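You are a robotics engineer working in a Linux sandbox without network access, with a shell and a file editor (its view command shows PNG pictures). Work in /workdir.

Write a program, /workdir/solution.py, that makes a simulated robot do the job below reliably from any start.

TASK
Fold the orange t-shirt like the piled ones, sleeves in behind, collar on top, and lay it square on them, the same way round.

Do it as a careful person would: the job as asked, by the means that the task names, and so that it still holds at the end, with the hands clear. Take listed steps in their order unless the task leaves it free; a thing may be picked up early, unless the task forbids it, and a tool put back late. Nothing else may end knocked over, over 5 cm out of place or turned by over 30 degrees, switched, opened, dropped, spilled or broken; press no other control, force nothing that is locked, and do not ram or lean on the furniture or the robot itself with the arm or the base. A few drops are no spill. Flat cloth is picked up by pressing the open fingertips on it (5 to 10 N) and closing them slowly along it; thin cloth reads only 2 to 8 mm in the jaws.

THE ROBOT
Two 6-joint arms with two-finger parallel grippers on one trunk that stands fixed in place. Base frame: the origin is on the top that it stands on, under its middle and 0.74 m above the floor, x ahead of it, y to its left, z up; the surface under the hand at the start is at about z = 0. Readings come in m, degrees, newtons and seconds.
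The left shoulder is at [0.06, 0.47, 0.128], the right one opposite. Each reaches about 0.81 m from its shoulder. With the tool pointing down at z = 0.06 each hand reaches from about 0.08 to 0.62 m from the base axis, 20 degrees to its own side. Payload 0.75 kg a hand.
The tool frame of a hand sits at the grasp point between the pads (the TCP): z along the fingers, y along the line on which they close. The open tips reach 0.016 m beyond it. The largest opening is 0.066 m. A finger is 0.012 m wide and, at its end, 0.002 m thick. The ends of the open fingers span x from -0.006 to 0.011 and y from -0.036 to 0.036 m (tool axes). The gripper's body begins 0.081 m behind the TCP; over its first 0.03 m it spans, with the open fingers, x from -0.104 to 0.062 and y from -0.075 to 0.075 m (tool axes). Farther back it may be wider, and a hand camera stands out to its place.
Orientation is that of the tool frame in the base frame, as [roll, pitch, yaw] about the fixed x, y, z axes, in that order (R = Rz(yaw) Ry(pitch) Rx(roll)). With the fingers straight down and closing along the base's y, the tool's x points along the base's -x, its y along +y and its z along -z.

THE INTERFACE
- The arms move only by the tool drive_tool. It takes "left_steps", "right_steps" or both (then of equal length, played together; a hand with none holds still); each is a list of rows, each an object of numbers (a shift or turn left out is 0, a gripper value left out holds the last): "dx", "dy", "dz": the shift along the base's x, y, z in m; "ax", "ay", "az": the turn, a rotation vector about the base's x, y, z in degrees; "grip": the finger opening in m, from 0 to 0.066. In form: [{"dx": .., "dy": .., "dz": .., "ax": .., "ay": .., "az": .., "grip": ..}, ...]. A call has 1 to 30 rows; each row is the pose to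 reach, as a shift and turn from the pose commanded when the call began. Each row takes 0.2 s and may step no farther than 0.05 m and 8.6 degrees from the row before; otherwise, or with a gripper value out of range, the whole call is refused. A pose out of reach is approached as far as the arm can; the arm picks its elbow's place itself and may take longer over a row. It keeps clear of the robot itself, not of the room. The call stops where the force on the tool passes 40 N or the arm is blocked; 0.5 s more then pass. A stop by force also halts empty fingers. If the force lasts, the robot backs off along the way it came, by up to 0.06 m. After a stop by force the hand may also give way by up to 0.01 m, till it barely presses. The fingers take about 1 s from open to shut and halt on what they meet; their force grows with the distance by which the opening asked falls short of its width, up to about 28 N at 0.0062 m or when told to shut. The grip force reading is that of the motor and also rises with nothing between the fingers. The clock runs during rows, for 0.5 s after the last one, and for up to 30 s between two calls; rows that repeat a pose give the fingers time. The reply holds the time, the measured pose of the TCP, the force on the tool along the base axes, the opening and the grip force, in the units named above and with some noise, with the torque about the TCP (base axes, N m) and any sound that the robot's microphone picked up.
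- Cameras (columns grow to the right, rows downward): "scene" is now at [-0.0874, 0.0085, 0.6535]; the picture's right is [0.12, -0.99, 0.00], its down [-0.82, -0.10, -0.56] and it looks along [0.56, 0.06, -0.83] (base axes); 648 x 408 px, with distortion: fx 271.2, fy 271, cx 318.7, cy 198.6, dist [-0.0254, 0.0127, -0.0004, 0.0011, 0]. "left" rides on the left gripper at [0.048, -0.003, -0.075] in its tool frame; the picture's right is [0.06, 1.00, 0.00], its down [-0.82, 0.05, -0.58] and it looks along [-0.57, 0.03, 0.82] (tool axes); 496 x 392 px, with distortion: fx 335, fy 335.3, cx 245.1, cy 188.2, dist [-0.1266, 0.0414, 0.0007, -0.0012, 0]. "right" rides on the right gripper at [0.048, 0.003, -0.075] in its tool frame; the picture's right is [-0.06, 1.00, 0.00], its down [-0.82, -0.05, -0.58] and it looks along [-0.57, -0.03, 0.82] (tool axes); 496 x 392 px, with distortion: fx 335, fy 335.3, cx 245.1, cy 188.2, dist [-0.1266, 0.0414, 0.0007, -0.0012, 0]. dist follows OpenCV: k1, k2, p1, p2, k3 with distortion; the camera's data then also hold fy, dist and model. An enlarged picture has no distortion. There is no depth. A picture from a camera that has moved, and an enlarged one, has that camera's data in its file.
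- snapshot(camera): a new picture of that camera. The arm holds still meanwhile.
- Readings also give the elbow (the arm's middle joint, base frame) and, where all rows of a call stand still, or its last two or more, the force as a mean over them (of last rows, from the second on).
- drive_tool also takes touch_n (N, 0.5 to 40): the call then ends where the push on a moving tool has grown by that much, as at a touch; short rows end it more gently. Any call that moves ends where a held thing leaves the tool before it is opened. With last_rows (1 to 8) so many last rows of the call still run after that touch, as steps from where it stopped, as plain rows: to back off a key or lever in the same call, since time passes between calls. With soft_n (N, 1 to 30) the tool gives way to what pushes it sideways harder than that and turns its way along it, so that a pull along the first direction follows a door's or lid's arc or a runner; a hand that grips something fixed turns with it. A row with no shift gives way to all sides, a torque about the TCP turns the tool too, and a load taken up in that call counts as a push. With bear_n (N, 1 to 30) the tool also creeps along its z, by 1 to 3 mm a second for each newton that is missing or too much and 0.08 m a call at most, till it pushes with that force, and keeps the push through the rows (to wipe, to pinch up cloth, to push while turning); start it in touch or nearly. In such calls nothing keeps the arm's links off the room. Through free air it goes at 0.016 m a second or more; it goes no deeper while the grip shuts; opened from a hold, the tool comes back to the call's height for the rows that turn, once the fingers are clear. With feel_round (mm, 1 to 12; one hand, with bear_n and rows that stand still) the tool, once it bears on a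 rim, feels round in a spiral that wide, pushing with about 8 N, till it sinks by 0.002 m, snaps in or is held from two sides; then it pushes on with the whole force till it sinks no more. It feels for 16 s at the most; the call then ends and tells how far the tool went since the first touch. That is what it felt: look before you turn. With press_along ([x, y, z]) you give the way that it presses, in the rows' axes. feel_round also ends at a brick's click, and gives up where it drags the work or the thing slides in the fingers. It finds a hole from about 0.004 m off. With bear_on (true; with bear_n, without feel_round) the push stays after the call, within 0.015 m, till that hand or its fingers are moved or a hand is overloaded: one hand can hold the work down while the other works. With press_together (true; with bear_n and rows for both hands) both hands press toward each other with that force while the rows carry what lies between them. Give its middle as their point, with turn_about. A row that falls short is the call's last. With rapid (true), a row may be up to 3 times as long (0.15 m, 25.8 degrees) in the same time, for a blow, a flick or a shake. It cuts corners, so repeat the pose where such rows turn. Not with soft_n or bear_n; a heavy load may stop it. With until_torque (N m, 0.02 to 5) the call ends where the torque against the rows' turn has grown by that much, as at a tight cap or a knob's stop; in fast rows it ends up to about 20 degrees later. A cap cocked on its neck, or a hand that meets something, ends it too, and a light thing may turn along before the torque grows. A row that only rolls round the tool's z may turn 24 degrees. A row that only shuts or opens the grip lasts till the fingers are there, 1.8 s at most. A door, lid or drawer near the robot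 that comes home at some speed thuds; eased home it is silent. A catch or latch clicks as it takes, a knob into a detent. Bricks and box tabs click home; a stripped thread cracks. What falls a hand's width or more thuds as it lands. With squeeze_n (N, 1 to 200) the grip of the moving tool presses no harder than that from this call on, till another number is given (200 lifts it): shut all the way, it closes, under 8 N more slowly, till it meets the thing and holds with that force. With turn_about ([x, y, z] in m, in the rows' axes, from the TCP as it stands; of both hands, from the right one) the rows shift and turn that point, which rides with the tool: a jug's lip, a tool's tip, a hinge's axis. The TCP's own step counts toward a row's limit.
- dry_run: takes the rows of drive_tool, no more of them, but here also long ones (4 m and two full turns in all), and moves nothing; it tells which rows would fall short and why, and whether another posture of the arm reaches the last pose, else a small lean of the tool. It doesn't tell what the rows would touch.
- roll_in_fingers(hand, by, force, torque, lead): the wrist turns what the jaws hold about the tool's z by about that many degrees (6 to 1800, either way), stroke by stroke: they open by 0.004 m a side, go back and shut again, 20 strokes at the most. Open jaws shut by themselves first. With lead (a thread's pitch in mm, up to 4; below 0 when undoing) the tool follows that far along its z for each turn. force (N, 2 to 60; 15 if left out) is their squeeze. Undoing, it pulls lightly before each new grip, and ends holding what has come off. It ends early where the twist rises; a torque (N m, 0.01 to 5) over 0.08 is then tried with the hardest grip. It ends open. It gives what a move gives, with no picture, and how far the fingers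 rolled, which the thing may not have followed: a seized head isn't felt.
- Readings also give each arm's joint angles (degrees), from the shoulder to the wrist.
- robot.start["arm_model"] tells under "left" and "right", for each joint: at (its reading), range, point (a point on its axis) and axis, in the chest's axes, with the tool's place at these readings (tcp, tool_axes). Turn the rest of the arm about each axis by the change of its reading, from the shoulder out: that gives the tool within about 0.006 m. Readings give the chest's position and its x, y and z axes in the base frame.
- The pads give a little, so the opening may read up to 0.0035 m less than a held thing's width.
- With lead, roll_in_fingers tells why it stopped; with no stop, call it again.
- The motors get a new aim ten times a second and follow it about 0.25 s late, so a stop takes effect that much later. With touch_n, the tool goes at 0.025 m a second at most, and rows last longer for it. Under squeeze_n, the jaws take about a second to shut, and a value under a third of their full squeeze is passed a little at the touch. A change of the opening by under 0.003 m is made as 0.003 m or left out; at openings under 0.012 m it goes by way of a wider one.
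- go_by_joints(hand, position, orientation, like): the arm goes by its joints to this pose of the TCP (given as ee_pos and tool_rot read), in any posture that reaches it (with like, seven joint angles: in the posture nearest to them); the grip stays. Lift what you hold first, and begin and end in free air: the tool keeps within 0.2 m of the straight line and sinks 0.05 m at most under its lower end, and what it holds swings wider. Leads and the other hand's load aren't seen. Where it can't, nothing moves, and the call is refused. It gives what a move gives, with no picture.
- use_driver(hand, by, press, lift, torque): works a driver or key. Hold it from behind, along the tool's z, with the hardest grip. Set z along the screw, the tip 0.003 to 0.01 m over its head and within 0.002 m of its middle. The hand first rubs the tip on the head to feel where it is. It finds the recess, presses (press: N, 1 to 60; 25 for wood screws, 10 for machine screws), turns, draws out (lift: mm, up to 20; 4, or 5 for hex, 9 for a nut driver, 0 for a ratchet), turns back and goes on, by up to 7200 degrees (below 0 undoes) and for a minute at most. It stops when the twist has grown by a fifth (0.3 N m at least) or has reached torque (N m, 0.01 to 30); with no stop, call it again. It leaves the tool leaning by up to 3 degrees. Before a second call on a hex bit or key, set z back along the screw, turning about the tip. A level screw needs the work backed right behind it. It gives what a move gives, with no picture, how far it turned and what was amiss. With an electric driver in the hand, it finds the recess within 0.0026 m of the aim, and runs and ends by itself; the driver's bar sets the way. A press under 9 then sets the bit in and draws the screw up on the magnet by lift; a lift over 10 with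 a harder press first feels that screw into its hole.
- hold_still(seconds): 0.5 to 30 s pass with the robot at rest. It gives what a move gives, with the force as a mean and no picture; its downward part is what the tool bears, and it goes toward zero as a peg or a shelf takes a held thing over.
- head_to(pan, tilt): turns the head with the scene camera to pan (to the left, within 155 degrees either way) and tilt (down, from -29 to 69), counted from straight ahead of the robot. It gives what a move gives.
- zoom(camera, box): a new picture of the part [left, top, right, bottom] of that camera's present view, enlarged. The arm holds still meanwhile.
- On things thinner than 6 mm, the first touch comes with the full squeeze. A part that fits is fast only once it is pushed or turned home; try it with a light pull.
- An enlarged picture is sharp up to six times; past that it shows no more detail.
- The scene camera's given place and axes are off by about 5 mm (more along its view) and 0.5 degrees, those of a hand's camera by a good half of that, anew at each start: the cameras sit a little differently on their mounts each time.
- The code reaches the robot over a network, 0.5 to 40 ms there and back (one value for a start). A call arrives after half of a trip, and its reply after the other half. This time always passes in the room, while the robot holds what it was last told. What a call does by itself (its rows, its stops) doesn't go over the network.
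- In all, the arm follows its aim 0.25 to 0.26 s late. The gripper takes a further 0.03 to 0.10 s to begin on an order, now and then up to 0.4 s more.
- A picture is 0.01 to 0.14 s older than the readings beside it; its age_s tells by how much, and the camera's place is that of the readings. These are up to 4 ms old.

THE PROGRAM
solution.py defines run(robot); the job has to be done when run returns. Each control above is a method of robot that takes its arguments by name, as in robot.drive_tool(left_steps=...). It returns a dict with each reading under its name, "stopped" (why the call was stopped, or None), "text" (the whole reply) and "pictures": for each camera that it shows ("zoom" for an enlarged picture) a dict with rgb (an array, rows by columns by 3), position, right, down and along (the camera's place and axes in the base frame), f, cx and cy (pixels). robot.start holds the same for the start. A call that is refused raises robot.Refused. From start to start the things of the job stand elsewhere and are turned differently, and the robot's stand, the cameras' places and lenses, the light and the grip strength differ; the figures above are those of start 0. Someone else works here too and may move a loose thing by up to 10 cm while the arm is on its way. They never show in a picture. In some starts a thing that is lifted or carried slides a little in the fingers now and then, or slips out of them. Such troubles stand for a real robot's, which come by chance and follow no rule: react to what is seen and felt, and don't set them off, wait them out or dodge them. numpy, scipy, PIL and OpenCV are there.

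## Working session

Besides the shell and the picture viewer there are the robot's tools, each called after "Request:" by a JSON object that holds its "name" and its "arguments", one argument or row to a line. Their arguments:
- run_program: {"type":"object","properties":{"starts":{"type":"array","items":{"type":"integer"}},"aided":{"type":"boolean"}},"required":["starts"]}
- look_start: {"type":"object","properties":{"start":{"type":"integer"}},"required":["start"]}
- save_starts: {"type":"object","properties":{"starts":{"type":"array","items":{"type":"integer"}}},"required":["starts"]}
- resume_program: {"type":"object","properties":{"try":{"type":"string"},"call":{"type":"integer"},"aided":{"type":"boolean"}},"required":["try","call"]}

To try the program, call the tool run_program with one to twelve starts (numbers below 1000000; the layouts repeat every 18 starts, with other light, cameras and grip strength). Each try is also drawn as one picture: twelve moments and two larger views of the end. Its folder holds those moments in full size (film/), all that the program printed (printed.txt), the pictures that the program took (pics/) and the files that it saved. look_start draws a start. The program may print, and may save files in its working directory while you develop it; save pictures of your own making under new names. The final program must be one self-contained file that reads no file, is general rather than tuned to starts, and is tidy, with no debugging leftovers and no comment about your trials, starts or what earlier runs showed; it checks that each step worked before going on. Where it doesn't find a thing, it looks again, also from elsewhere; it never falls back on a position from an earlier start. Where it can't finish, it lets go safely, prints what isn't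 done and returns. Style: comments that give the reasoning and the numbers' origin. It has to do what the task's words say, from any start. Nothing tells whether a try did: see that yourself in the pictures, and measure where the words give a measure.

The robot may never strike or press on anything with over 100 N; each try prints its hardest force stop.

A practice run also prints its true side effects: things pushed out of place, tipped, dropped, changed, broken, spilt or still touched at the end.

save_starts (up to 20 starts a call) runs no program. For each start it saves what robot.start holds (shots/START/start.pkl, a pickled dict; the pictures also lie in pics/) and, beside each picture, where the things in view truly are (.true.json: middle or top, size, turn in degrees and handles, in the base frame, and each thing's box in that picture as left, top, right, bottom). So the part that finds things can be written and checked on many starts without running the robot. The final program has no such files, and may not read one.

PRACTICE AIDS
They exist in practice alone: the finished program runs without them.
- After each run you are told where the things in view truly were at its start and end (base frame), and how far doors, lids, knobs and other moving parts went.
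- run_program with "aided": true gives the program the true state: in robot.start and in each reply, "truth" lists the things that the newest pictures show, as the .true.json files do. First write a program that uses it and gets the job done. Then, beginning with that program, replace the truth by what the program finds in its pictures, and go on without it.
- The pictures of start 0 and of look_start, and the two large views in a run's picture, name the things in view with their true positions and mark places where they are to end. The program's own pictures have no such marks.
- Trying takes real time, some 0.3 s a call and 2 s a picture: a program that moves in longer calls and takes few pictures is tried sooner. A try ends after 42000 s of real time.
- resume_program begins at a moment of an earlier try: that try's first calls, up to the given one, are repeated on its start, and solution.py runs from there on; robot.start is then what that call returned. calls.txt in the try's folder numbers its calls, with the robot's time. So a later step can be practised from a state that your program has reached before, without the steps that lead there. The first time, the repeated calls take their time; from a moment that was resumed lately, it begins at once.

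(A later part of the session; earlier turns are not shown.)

```bash
cd /workdir; cat solution.py; wc -l dev/*.py; cat dev/sol.py
```

```text
import sys; sys.path.insert(0,'/workdir/dev')
import rig, sol, traceback, numpy as np
from sol import *
V={0:dict(),
   1:dict(pinch_bear=False,sweep=0.04),
   2:dict(pinch_bear=False,deep=0.03,short=0.008),
   3:dict(pinch_bear=False,deep=0.05,short=0.025),
   4:dict(deep=0.03,short=0.008,sweep=0.035,flip=0.1),
   6:dict(pinch_bear=False,flip=0.1,hem_deep=0.016),
   7:dict(flip=0.145,sweep=0.05,deep=0.05,short=0.02),
   8:dict(pinch_bear=False,press=9,stop=0.18),
   9:dict(pinch_bear=False,hem_deep=0.026,span=0.61),
   10:dict(span=0.61,press=9,sweep=0.04),
   11:dict(stop=0.18,deep=0.035,short=0.005),
   17:dict(pinch_bear=False,flip=0.145)}
def run(robot):
    n=rig.start_no(); sol.note=rig.log; sol.P.update(V.get(n,{})); rig.log(sol.P)
    spy=rig.Spy(robot); job=sol.Job(spy)
    try:
        job.park(); job.find_pile()
        job.first_side(); job.second_side(job.sleeve()); job.line_up(); job.halve(); job.aside(); job.fetch(); job.place(); job.restore()
    except Exception:
        rig.log(traceback.format_exc()); job.picture()
    20 dev/after.py
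    17 dev/grid.py
    94 dev/lib.py
    64 dev/mock.py
    11 dev/mont.py
    13 dev/piles.py
    23 dev/rig.py
    20 dev/seg0.py
    27 dev/seg1.py
    22 dev/sheet.py
   673 dev/sol.py
   518 dev/sol_007.py
   604 dev/sol_008.py
   646 dev/sol_009.py
   673 dev/sol_010.py
    18 dev/t1.py
    20 dev/t2.py
    15 dev/tops.py
    27 dev/util.py
  3505 total
import cv2
import numpy as np
from scipy import ndimage, optimize
from scipy.spatial.transform import Rotation, Slerp

HANDS = ('left', 'right')
UP = np.array([0.0, 0.0, 1.0])
TIP = 0.016
WRIST = 0.2
REACH = 0.575
LINK = 0.303

P = dict(pinch_n=2.0, pinch_w=0.04, pinch_bear=True, stop=0.14, far_u=0.31, apex=0.38, back=0.19, span=0.60, lean=10,
         flip=0.125, top_pull=1.05, hem_deep=0.02, short=0.015, deep=0.04, sweep=0.0, press=6)

LOOSE = np.array([(0.122, -0.158), (0.151, -0.142), (0.125, 0.334), (0.111, 0.421), (0.103, 0.580), (0.080, 0.584),
                  (-0.033, 0.490), (-0.019, 0.445), (-0.146, 0.432), (-0.140, -0.073), (0.055, -0.096), (0.095, -0.151)])

PILED = np.array([(0.163, 0.084), (0.146, 0.102), (0.142, 0.13), (0.132, 0.137), (-0.182, 0.134), (-0.182, -0.138), (0.135, -0.141),
                  (0.145, -0.133), (0.149, -0.08), (0.165, -0.063), (0.152, -0.03), (0.148, 0.01), (0.151, 0.05)])
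PILE_HALF = np.array([0.186, 0.143])
PILE_TOP = 0.039


class Failed(Exception):
    pass


def note(*a):
    print(*a)


def unit(angle):
    return np.array([np.cos(np.radians(angle)), np.sin(np.radians(angle))])


def azimuth(v):
    return float(np.degrees(np.arctan2(v[1], v[0])))


def wrap(angle):
    return (angle + 180.0) % 360.0 - 180.0


def at(xy, z):
    return np.array([xy[0], xy[1], z])


class Frame:
    def __init__(self, origin, angle):
        self.origin, self.angle = np.array(origin[:2], float), float(angle)
        self.x, self.y = unit(angle), unit(angle + 90)

    def world(self, p):
        return self.origin + np.asarray(p, float) @ np.array([self.x, self.y])

    def local(self, p):
        return (np.asarray(p, float)[..., :2] - self.origin) @ np.array([self.x, self.y]).T

    def __repr__(self):
        return f'Frame({np.round(self.origin, 3)}, {self.angle:.1f})'


# ---------------------------------------------------------------- seeing

def project(cam, points):
    d = points - cam['position']
    depth = d @ cam['along']
    depth = np.where(depth > 0.01, depth, np.nan)
    x, y = d @ cam['right'] / depth, d @ cam['down'] / depth
    r2 = x * x + y * y
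    if 'dist' in cam:
        k1, k2, p1, p2, k3 = cam['dist']
        s = np.where(r2 < 3.0, 1 + k1 * r2 + k2 * r2 ** 2 + k3 * r2 ** 3, np.nan)
        x, y = x * s + 2 * p1 * x * y + p2 * (r2 + 2 * x * x), y * s + p1 * (r2 + 2 * y * y) + 2 * p2 * x * y
    uv = np.stack([cam['f'] * x + cam['cx'], cam.get('fy', cam['f']) * y + cam['cy']], -1)
    return np.nan_to_num(uv, nan=-100.0).astype(np.float32)


class Plan:
    def __init__(self, cam, z, low=(-0.05, -1.0), high=(0.8, 0.9), step=0.002):
        self.low, self.step, self.eye = np.array(low, float), step, np.array(cam['position'][:2])
        x, y = np.meshgrid(np.arange(low[0], high[0], step), np.arange(low[1], high[1], step), indexing='ij')
        self.xy = np.stack([x, y], -1)
        uv = project(cam, np.stack([x, y, np.full_like(x, z)], -1))
        smooth = cv2.GaussianBlur(cam['rgb'].astype(np.float32), (0, 0), 0.8)
        self.rgb = cv2.remap(smooth, uv[..., 0], uv[..., 1], cv2.INTER_LINEAR)
        log = np.log(self.rgb + 8)
        self.orange = log[..., 0] - 1.5 * log[..., 1] + 0.5 * log[..., 2]
        self.bright = self.rgb.max(-1) / np.percentile(smooth.max(-1), 90)
        self.seen = self.bright > 0.42
        self.cloth = self.seen & (self.orange > 0.12)

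    def index(self, p):
        i = np.rint((np.asarray(p) - self.low) / self.step).astype(int)
        return tuple(np.clip(i[..., k], 0, self.seen.shape[k] - 1) for k in (0, 1))

    def blobs(self):
        labels, count = ndimage.label(ndimage.binary_opening(self.cloth, iterations=1))
        areas = np.bincount(labels.ravel()) * self.step ** 2
        return [ndimage.binary_fill_holes(labels == k) for k in range(1, count + 1) if areas[k] > 0.02]

    def rim(self, mask, averted=False):
        hidden = ndimage.binary_dilation(ndimage.binary_opening(~self.seen & ~mask, iterations=3), iterations=4)
        rim = mask & ~ndimage.binary_erosion(mask) & ~hidden
        if averted:
            inward = np.stack(np.gradient(ndimage.gaussian_filter(mask.astype(float), 4)), -1)
            rim &= (inward * (self.xy - self.eye)).sum(-1) < 0
        return self.xy[rim]

    def edge(self, p, out, inside=0.04, outside=0.05, mask=None):
        mask = self.cloth if mask is None else mask
        t = np.arange(outside, -inside, -0.001)
        found = []
        for side in (-0.004, 0.0, 0.004):
            i = self.index(p + side * np.array([-out[1], out[0]]) + t[:, None] * out)
            on, bare = mask[i], self.seen[i] & ~mask[i]
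            starts = [k for k in range(8, len(t) - 5) if on[k:k + 5].all() and not on[k - 1]]
            if starts and bare[starts[0] - 8:starts[0]].sum() >= 3:
                found.append(t[starts[0]])
        return float(np.median(found)) if len(found) >= 2 else None


def outline_distance(polygon, points):
    a, b = polygon, np.roll(polygon, -1, 0)
    d = points[:, None] - a
    t = np.clip((d * (b - a)).sum(-1) / ((b - a) ** 2).sum(-1), 0, 1)
    return np.linalg.norm(d - t[..., None] * (b - a), axis=-1).min(1)


def fit_outline(polygon, rim, angles, centre=None):
    rim = rim[::max(1, len(rim) // 300)]
    centre = (rim.max(0) + rim.min(0)) / 2 if centre is None else centre
    best = None
    for angle in angles:
        origin = centre - Frame((0, 0), angle).world((polygon.max(0) + polygon.min(0)) / 2)
        fit = optimize.least_squares(lambda q: outline_distance(polygon, Frame(q, q[2] * 100).local(rim)),
                                     [*origin, angle / 100], loss='soft_l1', f_scale=0.004, max_nfev=40)
        if best is None or fit.cost < best.cost:
            best = fit
    return Frame(best.x, wrap(best.x[2] * 100)), float(np.mean(best.fun < 0.012))


def fit_line(t, value):
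    keep = np.ones(len(t), bool)
    for _ in range(4):
        line = np.polyfit(t[keep], value[keep], 1)
        error = np.abs(np.polyval(line, t) - value)
        keep = error <= max(0.004, np.percentile(error, 70))
    return line


class Shape:
    """A flat shirt; its frame's y points to the collar."""

    def __init__(self, plan, mask, collar_about, straight=1.0):
        self.plan, self.mask, self.straight = plan, mask, straight
        self.points = plan.xy[mask]
        box = cv2.minAreaRect((self.points * 1000).astype(np.float32))
        angle = collar_about - 90 + ((box[2] - collar_about + 45) % 90 - 45)
        self.frame = Frame(self.points.mean(0), angle)
        for _ in range(2):
            self.measure()
            self.frame = Frame(self.frame.origin, self.frame.angle - np.degrees(np.arctan((self.low[0] + self.high[0]) / 2)))
        self.measure()

    def profile(self, axis):
        q = self.frame.local(self.points)
        cell = np.rint(q[:, axis] / 0.004).astype(int)
        cells = np.unique(cell)
        return cells * 0.004, ndimage.minimum(q[:, 1 - axis], cell, cells), ndimage.maximum(q[:, 1 - axis], cell, cells)

    def measure(self):
        y, low, high = self.profile(1)
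        body = (y > y[0] + 0.04) & (y < y[-1] - 0.08)
        part = body & (y < y[0] + self.straight)
        self.low, self.high = fit_line(y[body], low[body]), fit_line(y[part], high[part])
        x, foot, head = self.profile(0)
        self.foot = float(np.median(foot))
        self.area = len(self.points) * self.plan.step ** 2
        # collar tips
        gap = int(round(0.154 / 0.004))
        peak = ndimage.maximum_filter1d(head, 5)
        if len(x) <= gap + 2:
            raise Failed('no collar')
        score = [peak[k] + peak[k + gap] - np.median(head[k + 8:k + gap - 8]) for k in range(len(x) - gap)]
        k = int(np.argmax(ndimage.uniform_filter1d(np.array(score), 5, mode='nearest')))
        self.collar = np.array([(x[k] + x[k + gap]) / 2, (peak[k] + peak[k + gap]) / 2])
        self.notch = float(self.collar[1] - np.median(head[k + 8:k + gap - 8]))
        self.length = self.collar[1] - self.foot

    def side(self, sign, y):
        return float(np.polyval(self.high if sign > 0 else self.low, y))

    def width(self, y):
        return self.side(1, y) - self.side(-1, y)

    def outward(self, sign):
        slope = (self.high if sign > 0 else self.low)[0]
        return sign * unit(self.frame.angle - np.degrees(np.arctan(slope)))

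    def edge_point(self, sign, y):
        p = self.frame.world((self.side(sign, y), y))
        out = self.outward(sign)
        return p + (self.plan.edge(p, out, mask=self.mask) or 0.0) * out

    def end(self, sign, head):
        y = self.collar[1] - 0.03 if head else self.foot
        along = self.frame.y if head else -self.frame.y
        p = self.edge_point(sign, y - 0.03 if head else y + 0.03) - 0.024 * self.outward(sign)
        return self.frame.local(p + (self.plan.edge(p, along, 0.04, 0.1, self.mask) or 0.03) * along)[1]

    def __repr__(self):
        c = self.collar
        return (f'Shape {self.frame} length {self.length:.3f} widths {self.width(c[1] - 0.06):.3f} {self.width(self.foot + 0.02):.3f} '
                f'collar->low {c[0] - self.side(-1, c[1] - 0.06):.3f} ->high {self.side(1, c[1] - 0.06) - c[0]:.3f} notch {self.notch:.3f} area {self.area:.3f}')


# ---------------------------------------------------------------- moving

def pointing(yaw, tilt=0.0, toward=0.0):
    down = Rotation.from_euler('z', yaw, degrees=True) * Rotation.from_euler('y', 180, degrees=True)
    return Rotation.from_rotvec(np.radians(tilt) * at(unit(toward - 90), 0)) * down


class Arms:
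    def __init__(self, robot):
        self.robot, self.last = robot, robot.start
        chest = np.array(robot.start['chest position'])
        self.shoulder = {h: chest + robot.start['arm_model'][h]['point'][1] for h in HANDS}

    def pos(self, hand):
        return np.array(self.last[hand + '_ee_pos'], float)

    def rot(self, hand):
        return Rotation.from_euler('xyz', self.last[hand + '_tool_rot'], degrees=True)

    def width(self, hand):
        return self.last[hand + '_width']

    def push(self, hand):
        return self.last[hand + '_wrist_force'][2]

    def tip(self, hand):
        return self.pos(hand) + self.rot(hand).apply(TIP * UP)

    def strain(self, hand, tip, rot):
        along = rot.apply(UP)
        wrist = tip - (WRIST + TIP) * along - self.shoulder[hand]
        far = np.linalg.norm(wrist)
        slope = np.arctan2(wrist[2], np.hypot(*wrist[:2])) - np.arccos(min(1.0, far / (2 * LINK)))
        forearm = at(np.cos(slope) * unit(azimuth(wrist)), np.sin(slope))
        bend = np.degrees(np.arccos(np.clip(forearm @ along, -1, 1)))
        return max(0.0, far - REACH) * 1000 + max(0.0, bend - 116) + max(0.0, 22 - bend)

    def pose(self, hand, tip, yaw, toward=None, tilt=0.0, most=100):
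        if toward is None:
            toward = azimuth(tip - self.shoulder[hand])
        lean = min(range(-30, most + 1, 2), key=lambda a: 5 * self.strain(hand, tip, pointing(yaw, a, toward)) + abs(a - tilt))
        rot = pointing(yaw, lean, toward)
        return tip - rot.apply(TIP * UP), rot

    def touching(self, hand, xy, yaw):
        radial = azimuth(xy - self.shoulder[hand][:2])
        toward = yaw if abs(wrap(radial - yaw)) < 90 else yaw + 180
        rot = self.pose(hand, at(xy, 0.04), yaw, toward, most=52)[1]
        if self.strain(hand, at(xy, 0.04), rot) > 15:
            raise Failed('out of reach')
        return rot

    def drive(self, rows, **options):
        self.last = self.robot.drive_tool(**{h + '_steps': r for h, r in rows.items()}, **options)
        return self.last['stopped']

    def still(self, hands, rows, **options):
        return self.drive({h: rows for h in hands}, **options)

    def follow(self, path, speed=0.2, grip=None, **options):
        hands = list(path[0])
        now = {h: (self.pos(h), self.rot(h)) for h in hands}
        poses = [now]
        for stop in path:
            stop = {h: (stop[h][0], now[h][1] if stop[h][1] is None else stop[h][1]) for h in hands}
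            count = max(max(np.linalg.norm(stop[h][0] - now[h][0]) / (0.2 * speed),
                            np.degrees((stop[h][1] * now[h][1].inv()).magnitude()) / 8.0) for h in hands)
            turn = {h: Slerp([0, 1], Rotation.concatenate([now[h][1], stop[h][1]])) for h in hands}
            for f in np.linspace(0, 1, max(1, int(np.ceil(count))) + 1)[1:]:
                poses.append({h: (now[h][0] + f * (stop[h][0] - now[h][0]), turn[h](f)) for h in hands})
            now = stop
        for first in range(0, len(poses) - 1, 30):
            rows = {h: [] for h in hands}
            for h in hands:
                p0, r0 = poses[first][h]
                for pose in poses[first + 1:first + 31]:
                    values = (*(pose[h][0] - p0), *(pose[h][1] * r0.inv()).as_rotvec(degrees=True))
                    rows[h].append(dict(zip(('dx', 'dy', 'dz', 'ax', 'ay', 'az'), map(float, values))))
                    if grip is not None:
                        rows[h][-1]['grip'] = grip
            if self.drive(rows, **options):
                return self.last['stopped']
        return None

    def shifted(self, hands, shift):
        return {h: (self.pos(h) + shift, None) for h in hands}


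# ---------------------------------------------------------------- the job

class Grip:
    def __init__(self, point, out, end=None, margin=0.018, deep=0.026):
        self.point, self.out, self.end, self.margin, self.deep = np.array(point), out, end, margin, deep


class Job:
    def __init__(self, robot):
< truncated lines 360-448 >
...ms.follow([{h: self.tcp(spot(h, points[h]), 0.004, rot[h]) for h in grips}], speed=0.1)
        self.bear(grips, force, 4)
        arms.still(grips, [{'grip': 0.0}], bear_n=force, press_along=[0, 0, -1])
        for h in grips:
            self.picture(h)
        if any(arms.width(h) < 0.0008 for h in grips):
            raise Failed('missed')

    def viewing(self, xy, z, rot):
        """Where the fingertips stand, at height z, for the hand's camera to have xy between them in its picture."""
        eye, ray = rot.apply([0.048, 0, -0.075 - TIP]), rot.apply([-0.45, 0, 0.89])
        ahead = (eye - ray * (z + eye[2]) / ray[2])[:2]
        return xy - ahead * min(1.0, 0.05 / max(np.linalg.norm(ahead), 1e-6))

    def carry(self, path, speed=0.2):
        if self.arms.follow(path, speed=speed):
            raise Failed(self.arms.last['stopped'])
        self.picture()

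    def release(self, hands, sweep=None):
        arms = self.arms
        arms.still(hands, [{'grip': 0.035 if sweep is None else 0.02}])
        if sweep is not None:
            arms.follow([arms.shifted(hands, sweep)], speed=0.1)
        arms.follow([{h: (arms.pos(h) - arms.rot(h).apply(0.05 * UP) + 0.02 * UP, None) for h in hands}], grip=0.035)

    def find_pile(self, top=PILE_TOP):
        near = np.array([0.4, -0.6]) if self.pile is None else self.pile.origin
        self.robot.head_to(pan=0.6 * azimuth(near), tilt=46)
        plan = Plan(self.picture(), top)
        mask = min(plan.blobs(), key=lambda b: np.linalg.norm(plan.xy[b].mean(0) - near))
        fit, share = fit_outline(PILED, plan.rim(mask, averted=True), range(-30, 31, 15), plan.xy[mask].mean(0))
        if self.pile is None or abs(wrap(fit.angle - self.pile.angle)) < 30:
            self.pile = fit
        note('pile', self.pile, share, getattr(self.robot, 'piles', ''))
        self.robot.head_to(pan=0, tilt=50)
        return self.pile

    def shove(self, goal):
        arms, now = self.arms, self.pile
        turn = np.radians(wrap(goal.angle - now.angle))
        chord = now.local(goal.origin)
        way = unit(azimuth(chord) - np.degrees(turn) / 2)
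        length = np.linalg.norm(chord) / np.sinc(turn / 2 / np.pi)
        axis = int(abs(way[1]) > abs(way[0]))
        normal = np.sign(way[axis]) * np.eye(2)[axis]
        along = np.array([normal[1], -normal[0]])
        depth = PILE_HALF[axis] + 0.006
        offset = (0.045 * turn / length - depth * (way @ along)) / (way @ normal)
        offset = np.clip(offset, 0.045 - PILE_HALF[1 - axis], PILE_HALF[1 - axis] - 0.045)
        note('  shove', now, goal, normal, offset)

        def pose(f, gap, z):
            frame = Frame(now.world(f * length * np.sinc(f * turn / 2 / np.pi) * unit(azimuth(way) + np.degrees(f * turn) / 2)), now.angle + np.degrees(f * turn))
            yaw = frame.angle + azimuth(normal)
            return {'right': arms.pose('right', at(frame.world(offset * along - (depth + gap) * normal), z), yaw, yaw, P['lean'])}
        arms.follow([{'right': (at(arms.pos('right'), max(0.14, arms.pos('right')[2])), None)}, pose(0, 0.03, 0.12), pose(0, 0.03, 0.008)], speed=0.24, grip=0.066)
        self.bear(['right'], 4)
        z = arms.tip('right')[2]
        arms.follow([pose(f, 0, z) for f in np.linspace(0, 1, 6)], speed=0.1, bear_n=4, press_along=[0, 0, -1])
        arms.follow([pose(1, 0.03, 0.02), pose(1, 0.04, 0.13)])
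        self.pile = goal
        self.park(['right'])

    def take_shoulder(self, loose):
        arms = self.arms
        spot = loose.world((0.008, 0.023))
        rot = arms.touching('left', spot, loose.angle + 19)
        force = P['pinch_n']
        arms.follow([{'left': self.tcp(spot, 0.05, rot)}], speed=0.24, grip=P['pinch_w'])
        for _ in range(4):
            arms.follow([{'left': self.tcp(spot, 0.013, rot)}], speed=0.1)
            self.bear(['left'], force, 6)
            arms.still(['left'], [{'grip': 0.0}], **(dict(bear_n=force, press_along=[0, 0, -1]) if P['pinch_bear'] else {}))
            self.picture('left')
            note('  pinch', force, arms.width('left'))
            if 0.001 < arms.width('left') < 0.0047:
                return
            force = force + 1 if arms.width('left') < 0.001 else max(1.5, force - 1)
            arms.still(['left'], [{'grip': P['pinch_w']}])
            arms.follow([arms.shifted(['left'], 0.02 * UP)])
        raise Failed('shoulder')

    def first_side(self):
        arms = self.arms
        loose = self.loose_shirt()
        self.slide(loose, Frame((0.30, 0.02), -19), {'left': (0.037, 0.38), 'right': (0.035, 0.019)}, loose.angle)
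        loose = self.loose_shirt()
        self.take_shoulder(loose)
        self.carry([arms.shifted(['left'], 0.06 * UP), {'left': (arms.pos('left') + [0, 0.12, 0.15], pointing(loose.angle - 21))}])
        self.grasp({'right': Grip(loose.world((0.045, -0.094)), unit(loose.angle - 96), unit(loose.angle - 6))}, {'right': loose.angle - 6})
        fold = 0.165
        flap = {'left': 0.045, 'right': 0.08}
        y = {'left': P['span'] / 2, 'right': -P['span'] / 2}

        def tips(x, z, slack=0.0):
            return {h: arms.pose(h, np.array([fold + x(flap[h]), y[h] * (1 - slack), z(flap[h])]), -90, 0) for h in HANDS}

        def sheet(x, z, lean=0, slack=0.0):
            return tips(lambda f: x - f * np.sin(np.radians(lean)), lambda f: z + f * np.cos(np.radians(lean)), slack)
        self.carry([arms.shifted(HANDS, 0.05 * UP), sheet(0.17, 0.19, slack=0.17), sheet(0.22, 0.32), sheet(0.32, 0.47), sheet(0.42, 0.51)])
        stop = P['stop']
        self.carry([sheet(0.385, 0.41, 5), sheet(0.09, 0.13, 25) if stop > 0.1 else sheet(0.045, 0.075, 35), tips(lambda f: 0.5 * stop - 0.008 - f, lambda f: stop)])
        self.carry([tips(lambda f: 0.0, lambda f: max(0.9 * f + 0.005, 0.6 * stop)), tips(lambda f: 0.6 * f, lambda f: 0.5 * f + 0.01), tips(lambda f: f - 0.01, lambda f: 0.018)])
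        self.release(HANDS)
        self.park()

    def sleeve(self):
        arms = self.arms
        for end in (P['flip'], 0.05, None):
            shape = self.shape(90, straight=0.33)
            y, low, _ = shape.profile(1)
            lower = (y > y[0] + 0.04) & (y < y[0] + 0.36)
            fold = shape.high[0] * y + np.median((low - shape.high[0] * y)[lower])
            beyond = ndimage.uniform_filter1d(fold - low, 3) * (y > y[0] + 0.36)
            note('  sleeve sticks out', beyond.max(), 'at', shape.collar[1] - y[np.argmax(beyond)])
            if beyond.max() < 0.016 or end is None:
                return shape
            k = int(np.median(np.flatnonzero(beyond > 0.5 * beyond.max())))
            out, yaw = -shape.outward(1), shape.frame.angle - 90
            deep = float(np.clip(beyond[k] - 0.018, 0.014, 0.022))
            base = shape.frame.world((fold[k], y[k]))
            self.grasp({'left': Grip(base + beyond[k] * out, out, deep=deep)}, {'left': yaw})
            base = base + ((arms.tip('left')[:2] - base) @ shape.frame.y) * shape.frame.y
            tip = lambda x, z: {'left': arms.pose('left', at(base - x * out, z), yaw)}
            self.carry([tip(-0.5 * beyond[k], 0.04), tip(0.25 * end, 0.03 + 0.4 * end), tip(0.72 * end, 0.03 + 0.25 * end), tip(end, 0.025)])
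            self.release(['left'])
            self.park(['left'])

    def second_side(self, shape):
        arms, top, hem = self.arms, 'left', 'right'
        frame = shape.frame
        x, _, head = shape.profile(0)
        station = min(shape.collar[0] + P['far_u'], x[-1] - 0.025)
        near = np.abs(x - station + 0.01) < 0.025
        line = np.polyfit(x[near], head[near], 1)
        out = frame.angle + np.clip(90 + np.degrees(np.arctan(line[0])), 45, 65)
        grips = {top: Grip(frame.world((station, np.polyval(line, station))), unit(out)),
                 hem: Grip(shape.edge_point(1, shape.end(1, False) + 0.018), shape.outward(1), -frame.y)}
        yaws = {top: out - 90, hem: frame.angle + 90}
        self.grasp(grips, yaws)
        # the fold line: origin at its shoulder end
        y = shape.collar[1] - 0.04
        ends = frame.world([((shape.side(-1, y) + shape.collar[0] + 0.14) / 2 + 0.14, y), (shape.side(-1, shape.foot) + 0.28, shape.foot)])
        line = Frame(ends[0], azimuth(ends[0] - ends[1]) - 90)
        held = {h: line.local(arms.tip(h)) for h in HANDS}
        turn = {top: 2 * wrap(line.angle - out), hem: 0.0}
        pull = {top: P['top_pull'], hem: 0.87}
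        note('  flap', held, turn)
        more = dict.fromkeys(HANDS, 0.0)

        def tips(across, up, f, z=0.018):
            place = lambda h: line.world((across * held[h][0] * (pull[h] if across < 0 else 1) - more[h], held[h][1]))
            return {h: arms.pose(h, at(place(h), z + up * held[h][0]), yaws[h] + f * turn[h]) for h in HANDS}
        self.carry([tips(0.95, 0.15, 0.05), tips(0.55, 0.55, 0.25), tips(0, 0.85, 0.5), tips(-0.5, 0.5, 0.75), tips(-0.8, 0.1, 1)])
        plan = Plan(self.picture(), 0.008)
        stations, widths = [], []
        for y in np.arange(-0.12, -0.62, -0.03):
            ends = [plan.edge(line.world((x, y)), side * line.x, 0.06, 0.08) for x, side in ((0, 1), (-0.28, -1))]
            if None not in ends:
                stations.append(y)
                widths.append(0.28 + sum(ends))
        note('  widths', np.round(stations, 2), np.round(widths, 3))
        if len(stations) >= 8:
            width = fit_line(np.array(stations), np.array(widths))
            more[hem] = float(np.clip(2 * (np.polyval(width, -0.6) - 0.283) - 0.2 * pull[hem] * held[hem][0], -0.02, 0.04))
            note('  top would be', 2 * (np.polyval(width, 0) - 0.283) - 0.2 * pull[top] * held[top][0])
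            note('  more', more)
        self.carry([tips(-1, 0, 1)])
        self.release(HANDS)
        self.park()

    def line_up(self):
        shape = self.shape(90)
        middle = lambda y: ((shape.side(1, y) + shape.side(-1, y)) / 2, y)
        now = Frame(shape.frame.world(middle(shape.foot)), shape.frame.angle)
        self.slide(now, Frame((0.30, -0.07), -4), {'left': (0, shape.length - 0.075), 'right': (0, 0.05)}, now.angle, 0.018,
                   spread=float(np.clip(0.69 - shape.length, 0.005, 0.03)))

    def halve(self):
        arms = self.arms
        shape = self.shape(86)
        along, grips = shape.frame.y, {}
        for h, sign in zip(HANDS, (-1, 1)):
            y = shape.end(sign, False)
            grips[h] = Grip(shape.frame.world((shape.side(sign, y + 0.04) - sign * 0.022, y)), -along, shape.outward(sign), 0.022, P['hem_deep'])
        angle = azimuth(along)
        yaws = {'left': angle - 90, 'right': angle + 90}
        self.grasp(grips, yaws)
        frame = Frame((arms.tip('left') + arms.tip('right')) / 2, angle)
        side = {h: frame.local(arms.tip(h))[1] for h in HANDS}
        self.span = side['left'] - side['right']
        tips = lambda x, z: {h: arms.pose(h, at(frame.world((x[h] if isinstance(x, dict) else x, side[h])), z), yaws[h]) for h in HANDS}
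        apex, back = P['apex'], P['back']
        self.carry([tips(-0.01, 0.05), tips(-0.6 * back, 0.5 * apex), tips(-back, apex)])
        # how far the shoulders were drawn along
        plan = Plan(self.picture(), 0.006)
        x, _, head = shape.profile(0)
        outline = shape.frame.world(np.stack([x, head], -1))
        drawn = back + 0.55 * apex
        found = [plan.edge(p - drawn * along, along, 0.1, 0.1) for p in outline[5:-5:2]]
        found = [f for f in found if f is not None]
        note('  drawn', drawn, np.round(found, 3))
        if len(found) >= 3:
            drawn -= np.median(found)
        local = frame.local(outline)
        end = {h: local[np.argmin(np.abs(local[:, 1] - side[h])), 0] - drawn for h in HANDS}
        goal = np.mean(list(end.values())) - P['short']
        self.carry([tips(goal - 0.33, min(apex, 0.33)), tips(goal - 0.16, 0.19), tips(goal - 0.035, 0.06)])
        for h in HANDS:
            p = frame.world((end[h], side[h]))
            found = Plan(self.picture(h), 0.006, p - 0.15, p + 0.15, 0.001).edge(p, along, 0.04, 0.05)
            note('  end', h, end[h], found)
            end[h] += found or 0.0
        goal = {h: end[h] - P['short'] for h in HANDS}
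        self.carry([tips(goal, 0.024)], 0.1)
        for h in HANDS:
            self.picture(h)
        self.release(HANDS)
        self.park()

    def aside(self):
        shape = self.shape(86, 0.012)
        self.slide(shape.frame, Frame((0.39, 0.2), 70), {'left': (0.1, 0.105), 'right': (-0.1, -0.125)}, shape.frame.angle - 41, 0.025)
        self.shape(160, 0.012)

    def fetch(self):
        self.home = self.find_pile()
        self.shove(Frame((0.365, -0.23), np.clip(self.home.angle + 12, 5, 15)))

    def place(self):
        arms = self.arms
        pile = self.find_pile()
        shape = self.shape(160, 0.012)
        grips, goal, deep = {}, {}, P['deep']
        middle = (shape.collar[1] + shape.foot) / 2
        centre = (shape.side(1, middle) + shape.side(-1, middle)) / 2
        margin = float(np.clip((shape.width(shape.collar[1] - 0.06) - self.span) / 2, 0.022, 0.04))
        for h, sign in zip(HANDS, (1, -1)):
            y = shape.end(sign, True)
            x = shape.side(sign, y - 0.04) - sign * margin
            grips[h] = Grip(shape.frame.world((x, y)), shape.frame.y, shape.outward(sign), margin, deep)
            goal[h] = np.array([y - deep - middle - 0.008, x - centre])
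        hang = np.mean([g[0] for g in goal.values()]) + 0.008 + shape.length / 2
        note('  goal', goal, hang)
        angle = shape.frame.angle - 90
        self.grasp(grips, {'left': angle - 90, 'right': angle + 90}, P['press'])
        start = Frame((arms.tip('left') + arms.tip('right')) / 2, angle)
        span = np.linalg.norm(arms.tip('left') - arms.tip('right'))
        mid = (goal['left'][1] + goal['right'][1]) / 2
        goal = {h: np.array([goal[h][0], mid + side * span / 2]) for h, side in zip(HANDS, (1, -1))}
        up = lambda x, z: {h: arms.pose(h, at(start.world((x, side * span / 2)), z), start.angle - side * 90) for h, side in zip(HANDS, (1, -1))}
        over = lambda x, z: {h: arms.pose(h, at(pile.world(goal[h] + (x, 0)), PILE_TOP + z), pile.angle - side * 90) for h, side in zip(HANDS, (1, -1))}
        self.carry([up(0.01, 0.06), up(0.08, 0.24), up(0.11, hang + 0.1)])
        self.carry([over(-hang - 0.015, hang + 0.06)])
        self.carry([over(-hang - 0.015, hang + 0.005), over(-0.8 * hang, 0.9 * hang), over(-0.5 * hang, 0.63 * hang)], 0.12)
        self.carry([over(-0.2 * hang, 0.31 * hang), over(-0.03, 0.06)], 0.12)
        for h in HANDS:
            self.picture(h)
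        self.carry([over(0, 0.02)], 0.1)
        for h in HANDS:
            self.picture(h)
        self.release(HANDS, at(P['sweep'] * pile.x, 0.004) if P['sweep'] else None)
        self.park()
        self.robot.zoom(camera='scene', box=[300, 120, 540, 340])

    def restore(self):
        self.find_pile(0.055)
        self.shove(self.home)
        self.find_pile(0.055)
```

```bash
cd /workdir; sed -n 355,452p dev/sol.py
```

```text
    def bear(self, hands, force, rows=5):
        arms = self.arms
        for _ in range(4):
            arms.still(hands, [{}] * rows, bear_n=force, press_along=[0, 0, -1])
            if all(0.5 * force < arms.push(h) < force + 4 for h in hands):
                return
            rows = 3

    def slide(self, now, goal, spots, yaw, top=0.012, spread=0.0):
        arms = self.arms
        poses = lambda z: {h: arms.pose(h, at(now.world(spots[h]), z), yaw) for h in spots}
        arms.follow([poses(top + 0.045)], speed=0.24, grip=0.012)
        arms.follow([poses(top)])
        self.bear(spots, 3)
        held = {h: now.local(arms.tip(h)) for h in spots}
        apart = {h: spread / 2 * unit(azimuth(held[h] - np.mean(list(held.values()), 0))) for h in spots}
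        turn = wrap(goal.angle - now.angle)
        path = []
        for f in (0.25, 0.5, 0.75, 1):
            frame = Frame(now.origin + f * (goal.origin - now.origin), now.angle + f * turn)
            path.append({h: arms.pose(h, at(frame.world(held[h] + min(1, 2 * f) * apart[h]), arms.tip(h)[2]), yaw + f * turn) for h in spots})
        arms.follow(path, speed=0.15, bear_n=3, press_along=[0, 0, -1])
        self.park()

    def aim(self, hand, grip):
        plan = Plan(self.picture(hand), 0.006, grip.point - 0.1, grip.point + 0.1, 0.001)
        point = grip.point
        back = 0.0 if grip.end is None else 0.012 * grip.end
        across = plan.edge(point - back, grip.out, 0.035, 0.04)
        if across is not None:
            point = point + across * grip.out
        along = None
        if grip.end is not None:
            along = plan.edge(point - (grip.deep - 0.008) * grip.out, grip.end, 0.02, 0.06)
            if along is not None:
                point = point + (along - grip.margin) * grip.end
        note('  aim', hand, across, along)
        return point

    def grasp(self, grips, yaws, force=5):
        arms = self.arms
        opening = min(0.064, max(g.deep for g in grips.values()) + 0.018)
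        spot = lambda h, p: p + (opening / 2 - grips[h].deep) * grips[h].out
        rot = {h: arms.touching(h, spot(h, g.point), yaws[h]) for h, g in grips.items()}
        view = {h: self.viewing(spot(h, g.point), 0.04, rot[h]) for h, g in grips.items()}
        arms.follow([{h: self.tcp(view[h], 0.08, rot[h]) for h in grips},
                     {h: self.tcp(view[h], 0.04, rot[h]) for h in grips}], speed=0.24, grip=opening)
        points = {h: self.aim(h, g) for h, g in grips.items()}
        arms.follow([{h: self.tcp(spot(h, points[h]), 0.03, rot[h]) for h in grips}], speed=0.1)
        arms.follow([{h: self.tcp(spot(h, points[h]), 0.004, rot[h]) for h in grips}], speed=0.1)
        self.bear(grips, force, 4)
        arms.still(grips, [{'grip': 0.0}], bear_n=force, press_along=[0, 0, -1])
        for h in grips:
            self.picture(h)
        if any(arms.width(h) < 0.0008 for h in grips):
            raise Failed('missed')

    def viewing(self, xy, z, rot):
        """Where the fingertips stand, at height z, for the hand's camera to have xy between them in its picture."""
        eye, ray = rot.apply([0.048, 0, -0.075 - TIP]), rot.apply([-0.45, 0, 0.89])
        ahead = (eye - ray * (z + eye[2]) / ray[2])[:2]
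        return xy - ahead * min(1.0, 0.05 / max(np.linalg.norm(ahead), 1e-6))

    def carry(self, path, speed=0.2):
        if self.arms.follow(path, speed=speed):
            raise Failed(self.arms.last['stopped'])
        self.picture()

    def release(self, hands, sweep=None):
        arms = self.arms
        arms.still(hands, [{'grip': 0.035 if sweep is None else 0.02}])
        if sweep is not None:
            arms.follow([arms.shifted(hands, sweep)], speed=0.1)
        arms.follow([{h: (arms.pos(h) - arms.rot(h).apply(0.05 * UP) + 0.02 * UP, None) for h in hands}], grip=0.035)

    def find_pile(self, top=PILE_TOP):
        near = np.array([0.4, -0.6]) if self.pile is None else self.pile.origin
        self.robot.head_to(pan=0.6 * azimuth(near), tilt=46)
        plan = Plan(self.picture(), top)
        mask = min(plan.blobs(), key=lambda b: np.linalg.norm(plan.xy[b].mean(0) - near))
        fit, share = fit_outline(PILED, plan.rim(mask, averted=True), range(-30, 31, 15), plan.xy[mask].mean(0))
        if self.pile is None or abs(wrap(fit.angle - self.pile.angle)) < 30:
            self.pile = fit
        note('pile', self.pile, share, getattr(self.robot, 'piles', ''))
        self.robot.head_to(pan=0, tilt=50)
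        return self.pile

    def shove(self, goal):
        arms, now = self.arms, self.pile
        turn = np.radians(wrap(goal.angle - now.angle))
        chord = now.local(goal.origin)
        way = unit(azimuth(chord) - np.degrees(turn) / 2)
        length = np.linalg.norm(chord) / np.sinc(turn / 2 / np.pi)
        axis = int(abs(way[1]) > abs(way[0]))
        normal = np.sign(way[axis]) * np.eye(2)[axis]
        along = np.array([normal[1], -normal[0]])
        depth = PILE_HALF[axis] + 0.006
        offset = (0.045 * turn / length - depth * (way @ along)) / (way @ normal)
```

Request:
{"name": "run_program", "arguments": {
  "starts": [0,1,2,3,4,6,7,8,9,10,11,17],
  "aided": true
}}

```text
start 0: the program ran to its end; ended at 64 s after 44 calls; force stops 0; side effects: work tee is still touched; picture: runs/010_start0/film.png
truly, at the start (base frame, m): work t-shirt middle [0.305, 0.002, 0.007], its own corners (two of the hem, then the upper outer ends) [[0.471, 0.162, 0.002], [0.259, -0.288, 0.002], [0.268, -0.342, 0.008], [0.506, 0.33, 0.018]], the middle of its top edge [0.261, 0.04, 0.01], 46% lying open
truly, at the end (base frame, m): work t-shirt middle [0.336, 0.05, 0.006], its own corners (two of the hem, then the upper outer ends) [[0.554, -0.315, 0.002], [0.231, -0.304, 0.011], [0.181, 0.232, 0.001], [0.619, 0.228, 0.001]], the middle of its top edge [0.316, 0.355, 0.002], 81% lying open; folded work t-shirt middle [0.38, -0.591, 0.029], turned -99.0 degrees; folded work t-shirt middle [0.394, -0.602, 0.009], turned -101.0 degrees

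start 1: the program ran to its end; ended at 116 s after 89 calls; force stops 0; side effects: work tee is still touched; picture: runs/010_start1/film.png
truly, at the start (base frame, m): work t-shirt middle [0.359, -0.02, 0.007], its own corners (two of the hem, then the upper outer ends) [[0.499, 0.163, 0.002], [0.356, -0.313, 0.002], [0.373, -0.365, 0.008], [0.509, 0.335, 0.018]], the middle of its top edge [0.309, 0.012, 0.01], 45% lying open
truly, at the end (base frame, m): work t-shirt middle [0.322, 0.289, 0.008], its own corners (two of the hem, then the upper outer ends) [[0.306, -0.063, 0.01], [0.27, -0.064, 0.013], [0.256, 0.442, 0.047], [0.29, 0.451, 0.012]], the middle of its top edge [0.346, 0.594, 0.002], 51% lying open

start 2: the program ran to its end; ended at 140 s after 106 calls; force stops 0; side effects: work tee is still touched; picture: runs/010_start2/film.png
truly, at the start (base frame, m): work t-shirt middle [0.353, 0.044, 0.007], its own corners (two of the hem, then the upper outer ends) [[0.444, 0.255, 0.002], [0.422, -0.241, 0.002], [0.451, -0.287, 0.008], [0.412, 0.424, 0.018]], the middle of its top edge [0.297, 0.062, 0.01], 46% lying open
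truly, at the end (base frame, m): work t-shirt middle [0.323, 0.276, 0.008], its own corners (two of the hem, then the upper outer ends) [[0.303, -0.081, 0.013], [0.275, -0.072, 0.017], [0.26, 0.407, 0.04], [0.363, 0.48, 0.028]], the middle of its top edge [0.36, 0.58, 0.002], 50% lying open

start 3: the program ran to its end; ended at 229 s after 161 calls; force stops 0; side effects: none; picture: runs/010_start3/film.png
truly, at the start (base frame, m): work t-shirt middle [0.417, -0.065, 0.007], its own corners (two of the hem, then the upper outer ends) [[0.574, 0.104, 0.002], [0.386, -0.357, 0.002], [0.398, -0.41, 0.008], [0.599, 0.273, 0.018]], the middle of its top edge [0.37, -0.029, 0.01], 46% lying open; folded work t-shirt middle [0.452, -0.654, 0.029], turned -80.0 degrees; folded work t-shirt middle [0.468, -0.65, 0.009], turned -83.0 degrees
truly, at the end (base frame, m): work t-shirt middle [0.406, -0.564, 0.039], its own corners (two of the hem, then the upper outer ends) [[0.5, -0.532, 0.051], [0.617, -0.759, 0.041], [0.308, -0.52, 0.028], [0.371, -0.457, 0.013]], the middle of its top edge [0.317, -0.379, 0.002], 35% lying open; folded work t-shirt middle [0.485, -0.649, 0.029], turned -69.0 degrees; folded work t-shirt middle [0.501, -0.649, 0.009], turned -72.0 degrees

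start 4: the program ran to its end; ended at 63 s after 44 calls; force stops 0; side effects: work tee is still touched; picture: runs/010_start4/film.png
truly, at the start (base frame, m): work t-shirt middle [0.375, 0.038, 0.007], its own corners (two of the hem, then the upper outer ends) [[0.514, 0.222, 0.002], [0.375, -0.256, 0.002], [0.392, -0.307, 0.008], [0.522, 0.393, 0.018]], the middle of its top edge [0.325, 0.069, 0.01], 45% lying open
truly, at the end (base frame, m): work t-shirt middle [0.33, 0.056, 0.006], its own corners (two of the hem, then the upper outer ends) [[0.539, -0.311, 0.002], [0.227, -0.307, 0.017], [0.155, 0.228, 0.001], [0.637, 0.22, 0.001]], the middle of its top edge [0.31, 0.363, 0.002], 79% lying open; folded work t-shirt middle [0.485, -0.535, 0.029], turned -93.0 degrees; folded work t-shirt middle [0.502, -0.548, 0.009], turned -96.0 degrees

start 6: the program ran to its end; ended at 88 s after 64 calls; force stops 0; side effects: work tee is still touched; picture: runs/010_start6/film.png
truly, at the start (base frame, m): work t-shirt middle [0.389, 0.047, 0.007], its own corners (two of the hem, then the upper outer ends) [[0.567, 0.191, 0.002], [0.317, -0.238, 0.002], [0.321, -0.292, 0.008], [0.618, 0.356, 0.018]], the middle of its top edge [0.348, 0.089, 0.01], 46% lying open
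truly, at the end (base frame, m): work t-shirt middle [0.345, 0.034, 0.006], its own corners (two of the hem, then the upper outer ends) [[0.562, -0.33, 0.002], [0.28, -0.32, 0.02], [0.233, 0.202, 0.04], [0.64, 0.209, 0.009]], the middle of its top edge [0.3, 0.334, 0.002], 76% lying open; folded work t-shirt middle [0.442, -0.564, 0.029], turned -86.0 degrees; folded work t-shirt middle [0.458, -0.567, 0.009], turned -89.0 degrees

start 7: the program ran to its end; ended at 32 s after 18 calls; force stops 0; side effects: work tee is still touched; picture: runs/010_start7/film.png
truly, at the start (base frame, m): work t-shirt middle [0.364, -0.008, 0.007], its own corners (two of the hem, then the upper outer ends) [[0.552, 0.125, 0.002], [0.273, -0.287, 0.002], [0.274, -0.341, 0.008], [0.612, 0.286, 0.018]], the middle of its top edge [0.326, 0.037, 0.01], 46% lying open
truly, at the end (base frame, m): work t-shirt middle [0.376, 0.195, 0.007], its own corners (two of the hem, then the upper outer ends) [[0.541, 0.355, 0.002], [0.33, -0.091, 0.002], [0.316, -0.13, 0.007], [0.573, 0.521, 0.018]], the middle of its top edge [0.331, 0.226, 0.01], 45% lying open; folded work t-shirt middle [0.442, -0.627, 0.029], turned -70.0 degrees; folded work t-shirt middle [0.457, -0.632, 0.009], turned -72.0 degrees

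start 8: the program ran to its end; ended at 119 s after 90 calls; force stops 0; side effects: work tee is still touched; picture: runs/010_start8/film.png
truly, at the start (base frame, m): work t-shirt middle [0.433, -0.028, 0.007], its own corners (two of the hem, then the upper outer ends) [[0.519, 0.186, 0.002], [0.509, -0.311, 0.002], [0.54, -0.356, 0.008], [0.482, 0.354, 0.018]], the middle of its top edge [0.377, -0.011, 0.01], 46% lying open; folded work t-shirt middle [0.399, -0.583, 0.029], turned -82.0 degrees; folded work t-shirt middle [0.415, -0.58, 0.009], turned -84.0 degrees
truly, at the end (base frame, m): work t-shirt middle [0.327, 0.272, 0.008], its own corners (two of the hem, then the upper outer ends) [[0.325, -0.085, 0.015], [0.268, -0.084, 0.022], [0.253, 0.419, 0.044], [0.302, 0.427, 0.02]], the middle of its top edge [0.348, 0.58, 0.002], 51% lying open

start 9: the program ran to its end; ended at 187 s after 135 calls; force stops 0; side effects: work pile was pushed out of place; work tee is still touched; picture: runs/010_start9/film.png
truly, at the start (base frame, m): work t-shirt middle [0.416, 0.057, 0.007], its own corners (two of the hem, then the upper outer ends) [[0.519, 0.263, 0.002], [0.469, -0.231, 0.002], [0.495, -0.279, 0.008], [0.497, 0.433, 0.018]], the middle of its top edge [0.362, 0.079, 0.01], 46% lying open
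truly, at the end (base frame, m): work t-shirt middle [0.386, 0.183, 0.012], its own corners (two of the hem, then the upper outer ends) [[0.244, 0.275, 0.005], [0.21, 0.126, 0.001], [0.366, 0.172, 0.024], [0.366, 0.206, 0.033]], the middle of its top edge [0.232, 0.245, 0.002], 26% lying open; folded work t-shirt middle [0.339, -0.243, 0.029], turned -69.0 degrees; folded work t-shirt middle [0.352, -0.25, 0.009], turned -71.0 degrees

start 10: the program ran to its end; ended at 122 s after 90 calls; force stops 0; side effects: work tee is still touched; picture: runs/010_start10/film.png
truly, at the start (base frame, m): work t-shirt middle [0.364, 0.006, 0.007], its own corners (two of the hem, then the upper outer ends) [[0.551, 0.14, 0.002], [0.276, -0.274, 0.002], [0.277, -0.329, 0.008], [0.61, 0.301, 0.018]], the middle of its top edge [0.325, 0.05, 0.01], 46% lying open
truly, at the end (base frame, m): work t-shirt middle [0.307, 0.273, 0.008], its own corners (two of the hem, then the upper outer ends) [[0.332, -0.086, 0.01], [0.253, -0.092, 0.014], [0.276, 0.406, 0.04], [0.297, 0.455, 0.019]], the middle of its top edge [0.317, 0.578, 0.002], 53% lying open

start 11: the simulator could not run this start; take another

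start 17: the program ran to its end; ended at 40 s after 26 calls; force stops 0; side effects: work tee is still touched; picture: runs/010_start17/film.png
truly, at the start (base frame, m): work t-shirt middle [0.428, -0.031, 0.007], its own corners (two of the hem, then the upper outer ends) [[0.553, 0.163, 0.002], [0.449, -0.323, 0.002], [0.47, -0.373, 0.008], [0.549, 0.335, 0.018]], the middle of its top edge [0.376, -0.003, 0.01], 45% lying open
truly, at the end (base frame, m): work t-shirt middle [0.37, 0.21, 0.017], its own corners (two of the hem, then the upper outer ends) [[0.536, 0.359, 0.002], [0.345, -0.103, 0.003], [0.272, 0.128, 0.012], [0.56, 0.527, 0.018]], the middle of its top edge [0.333, 0.221, 0.01], 40% lying open
```

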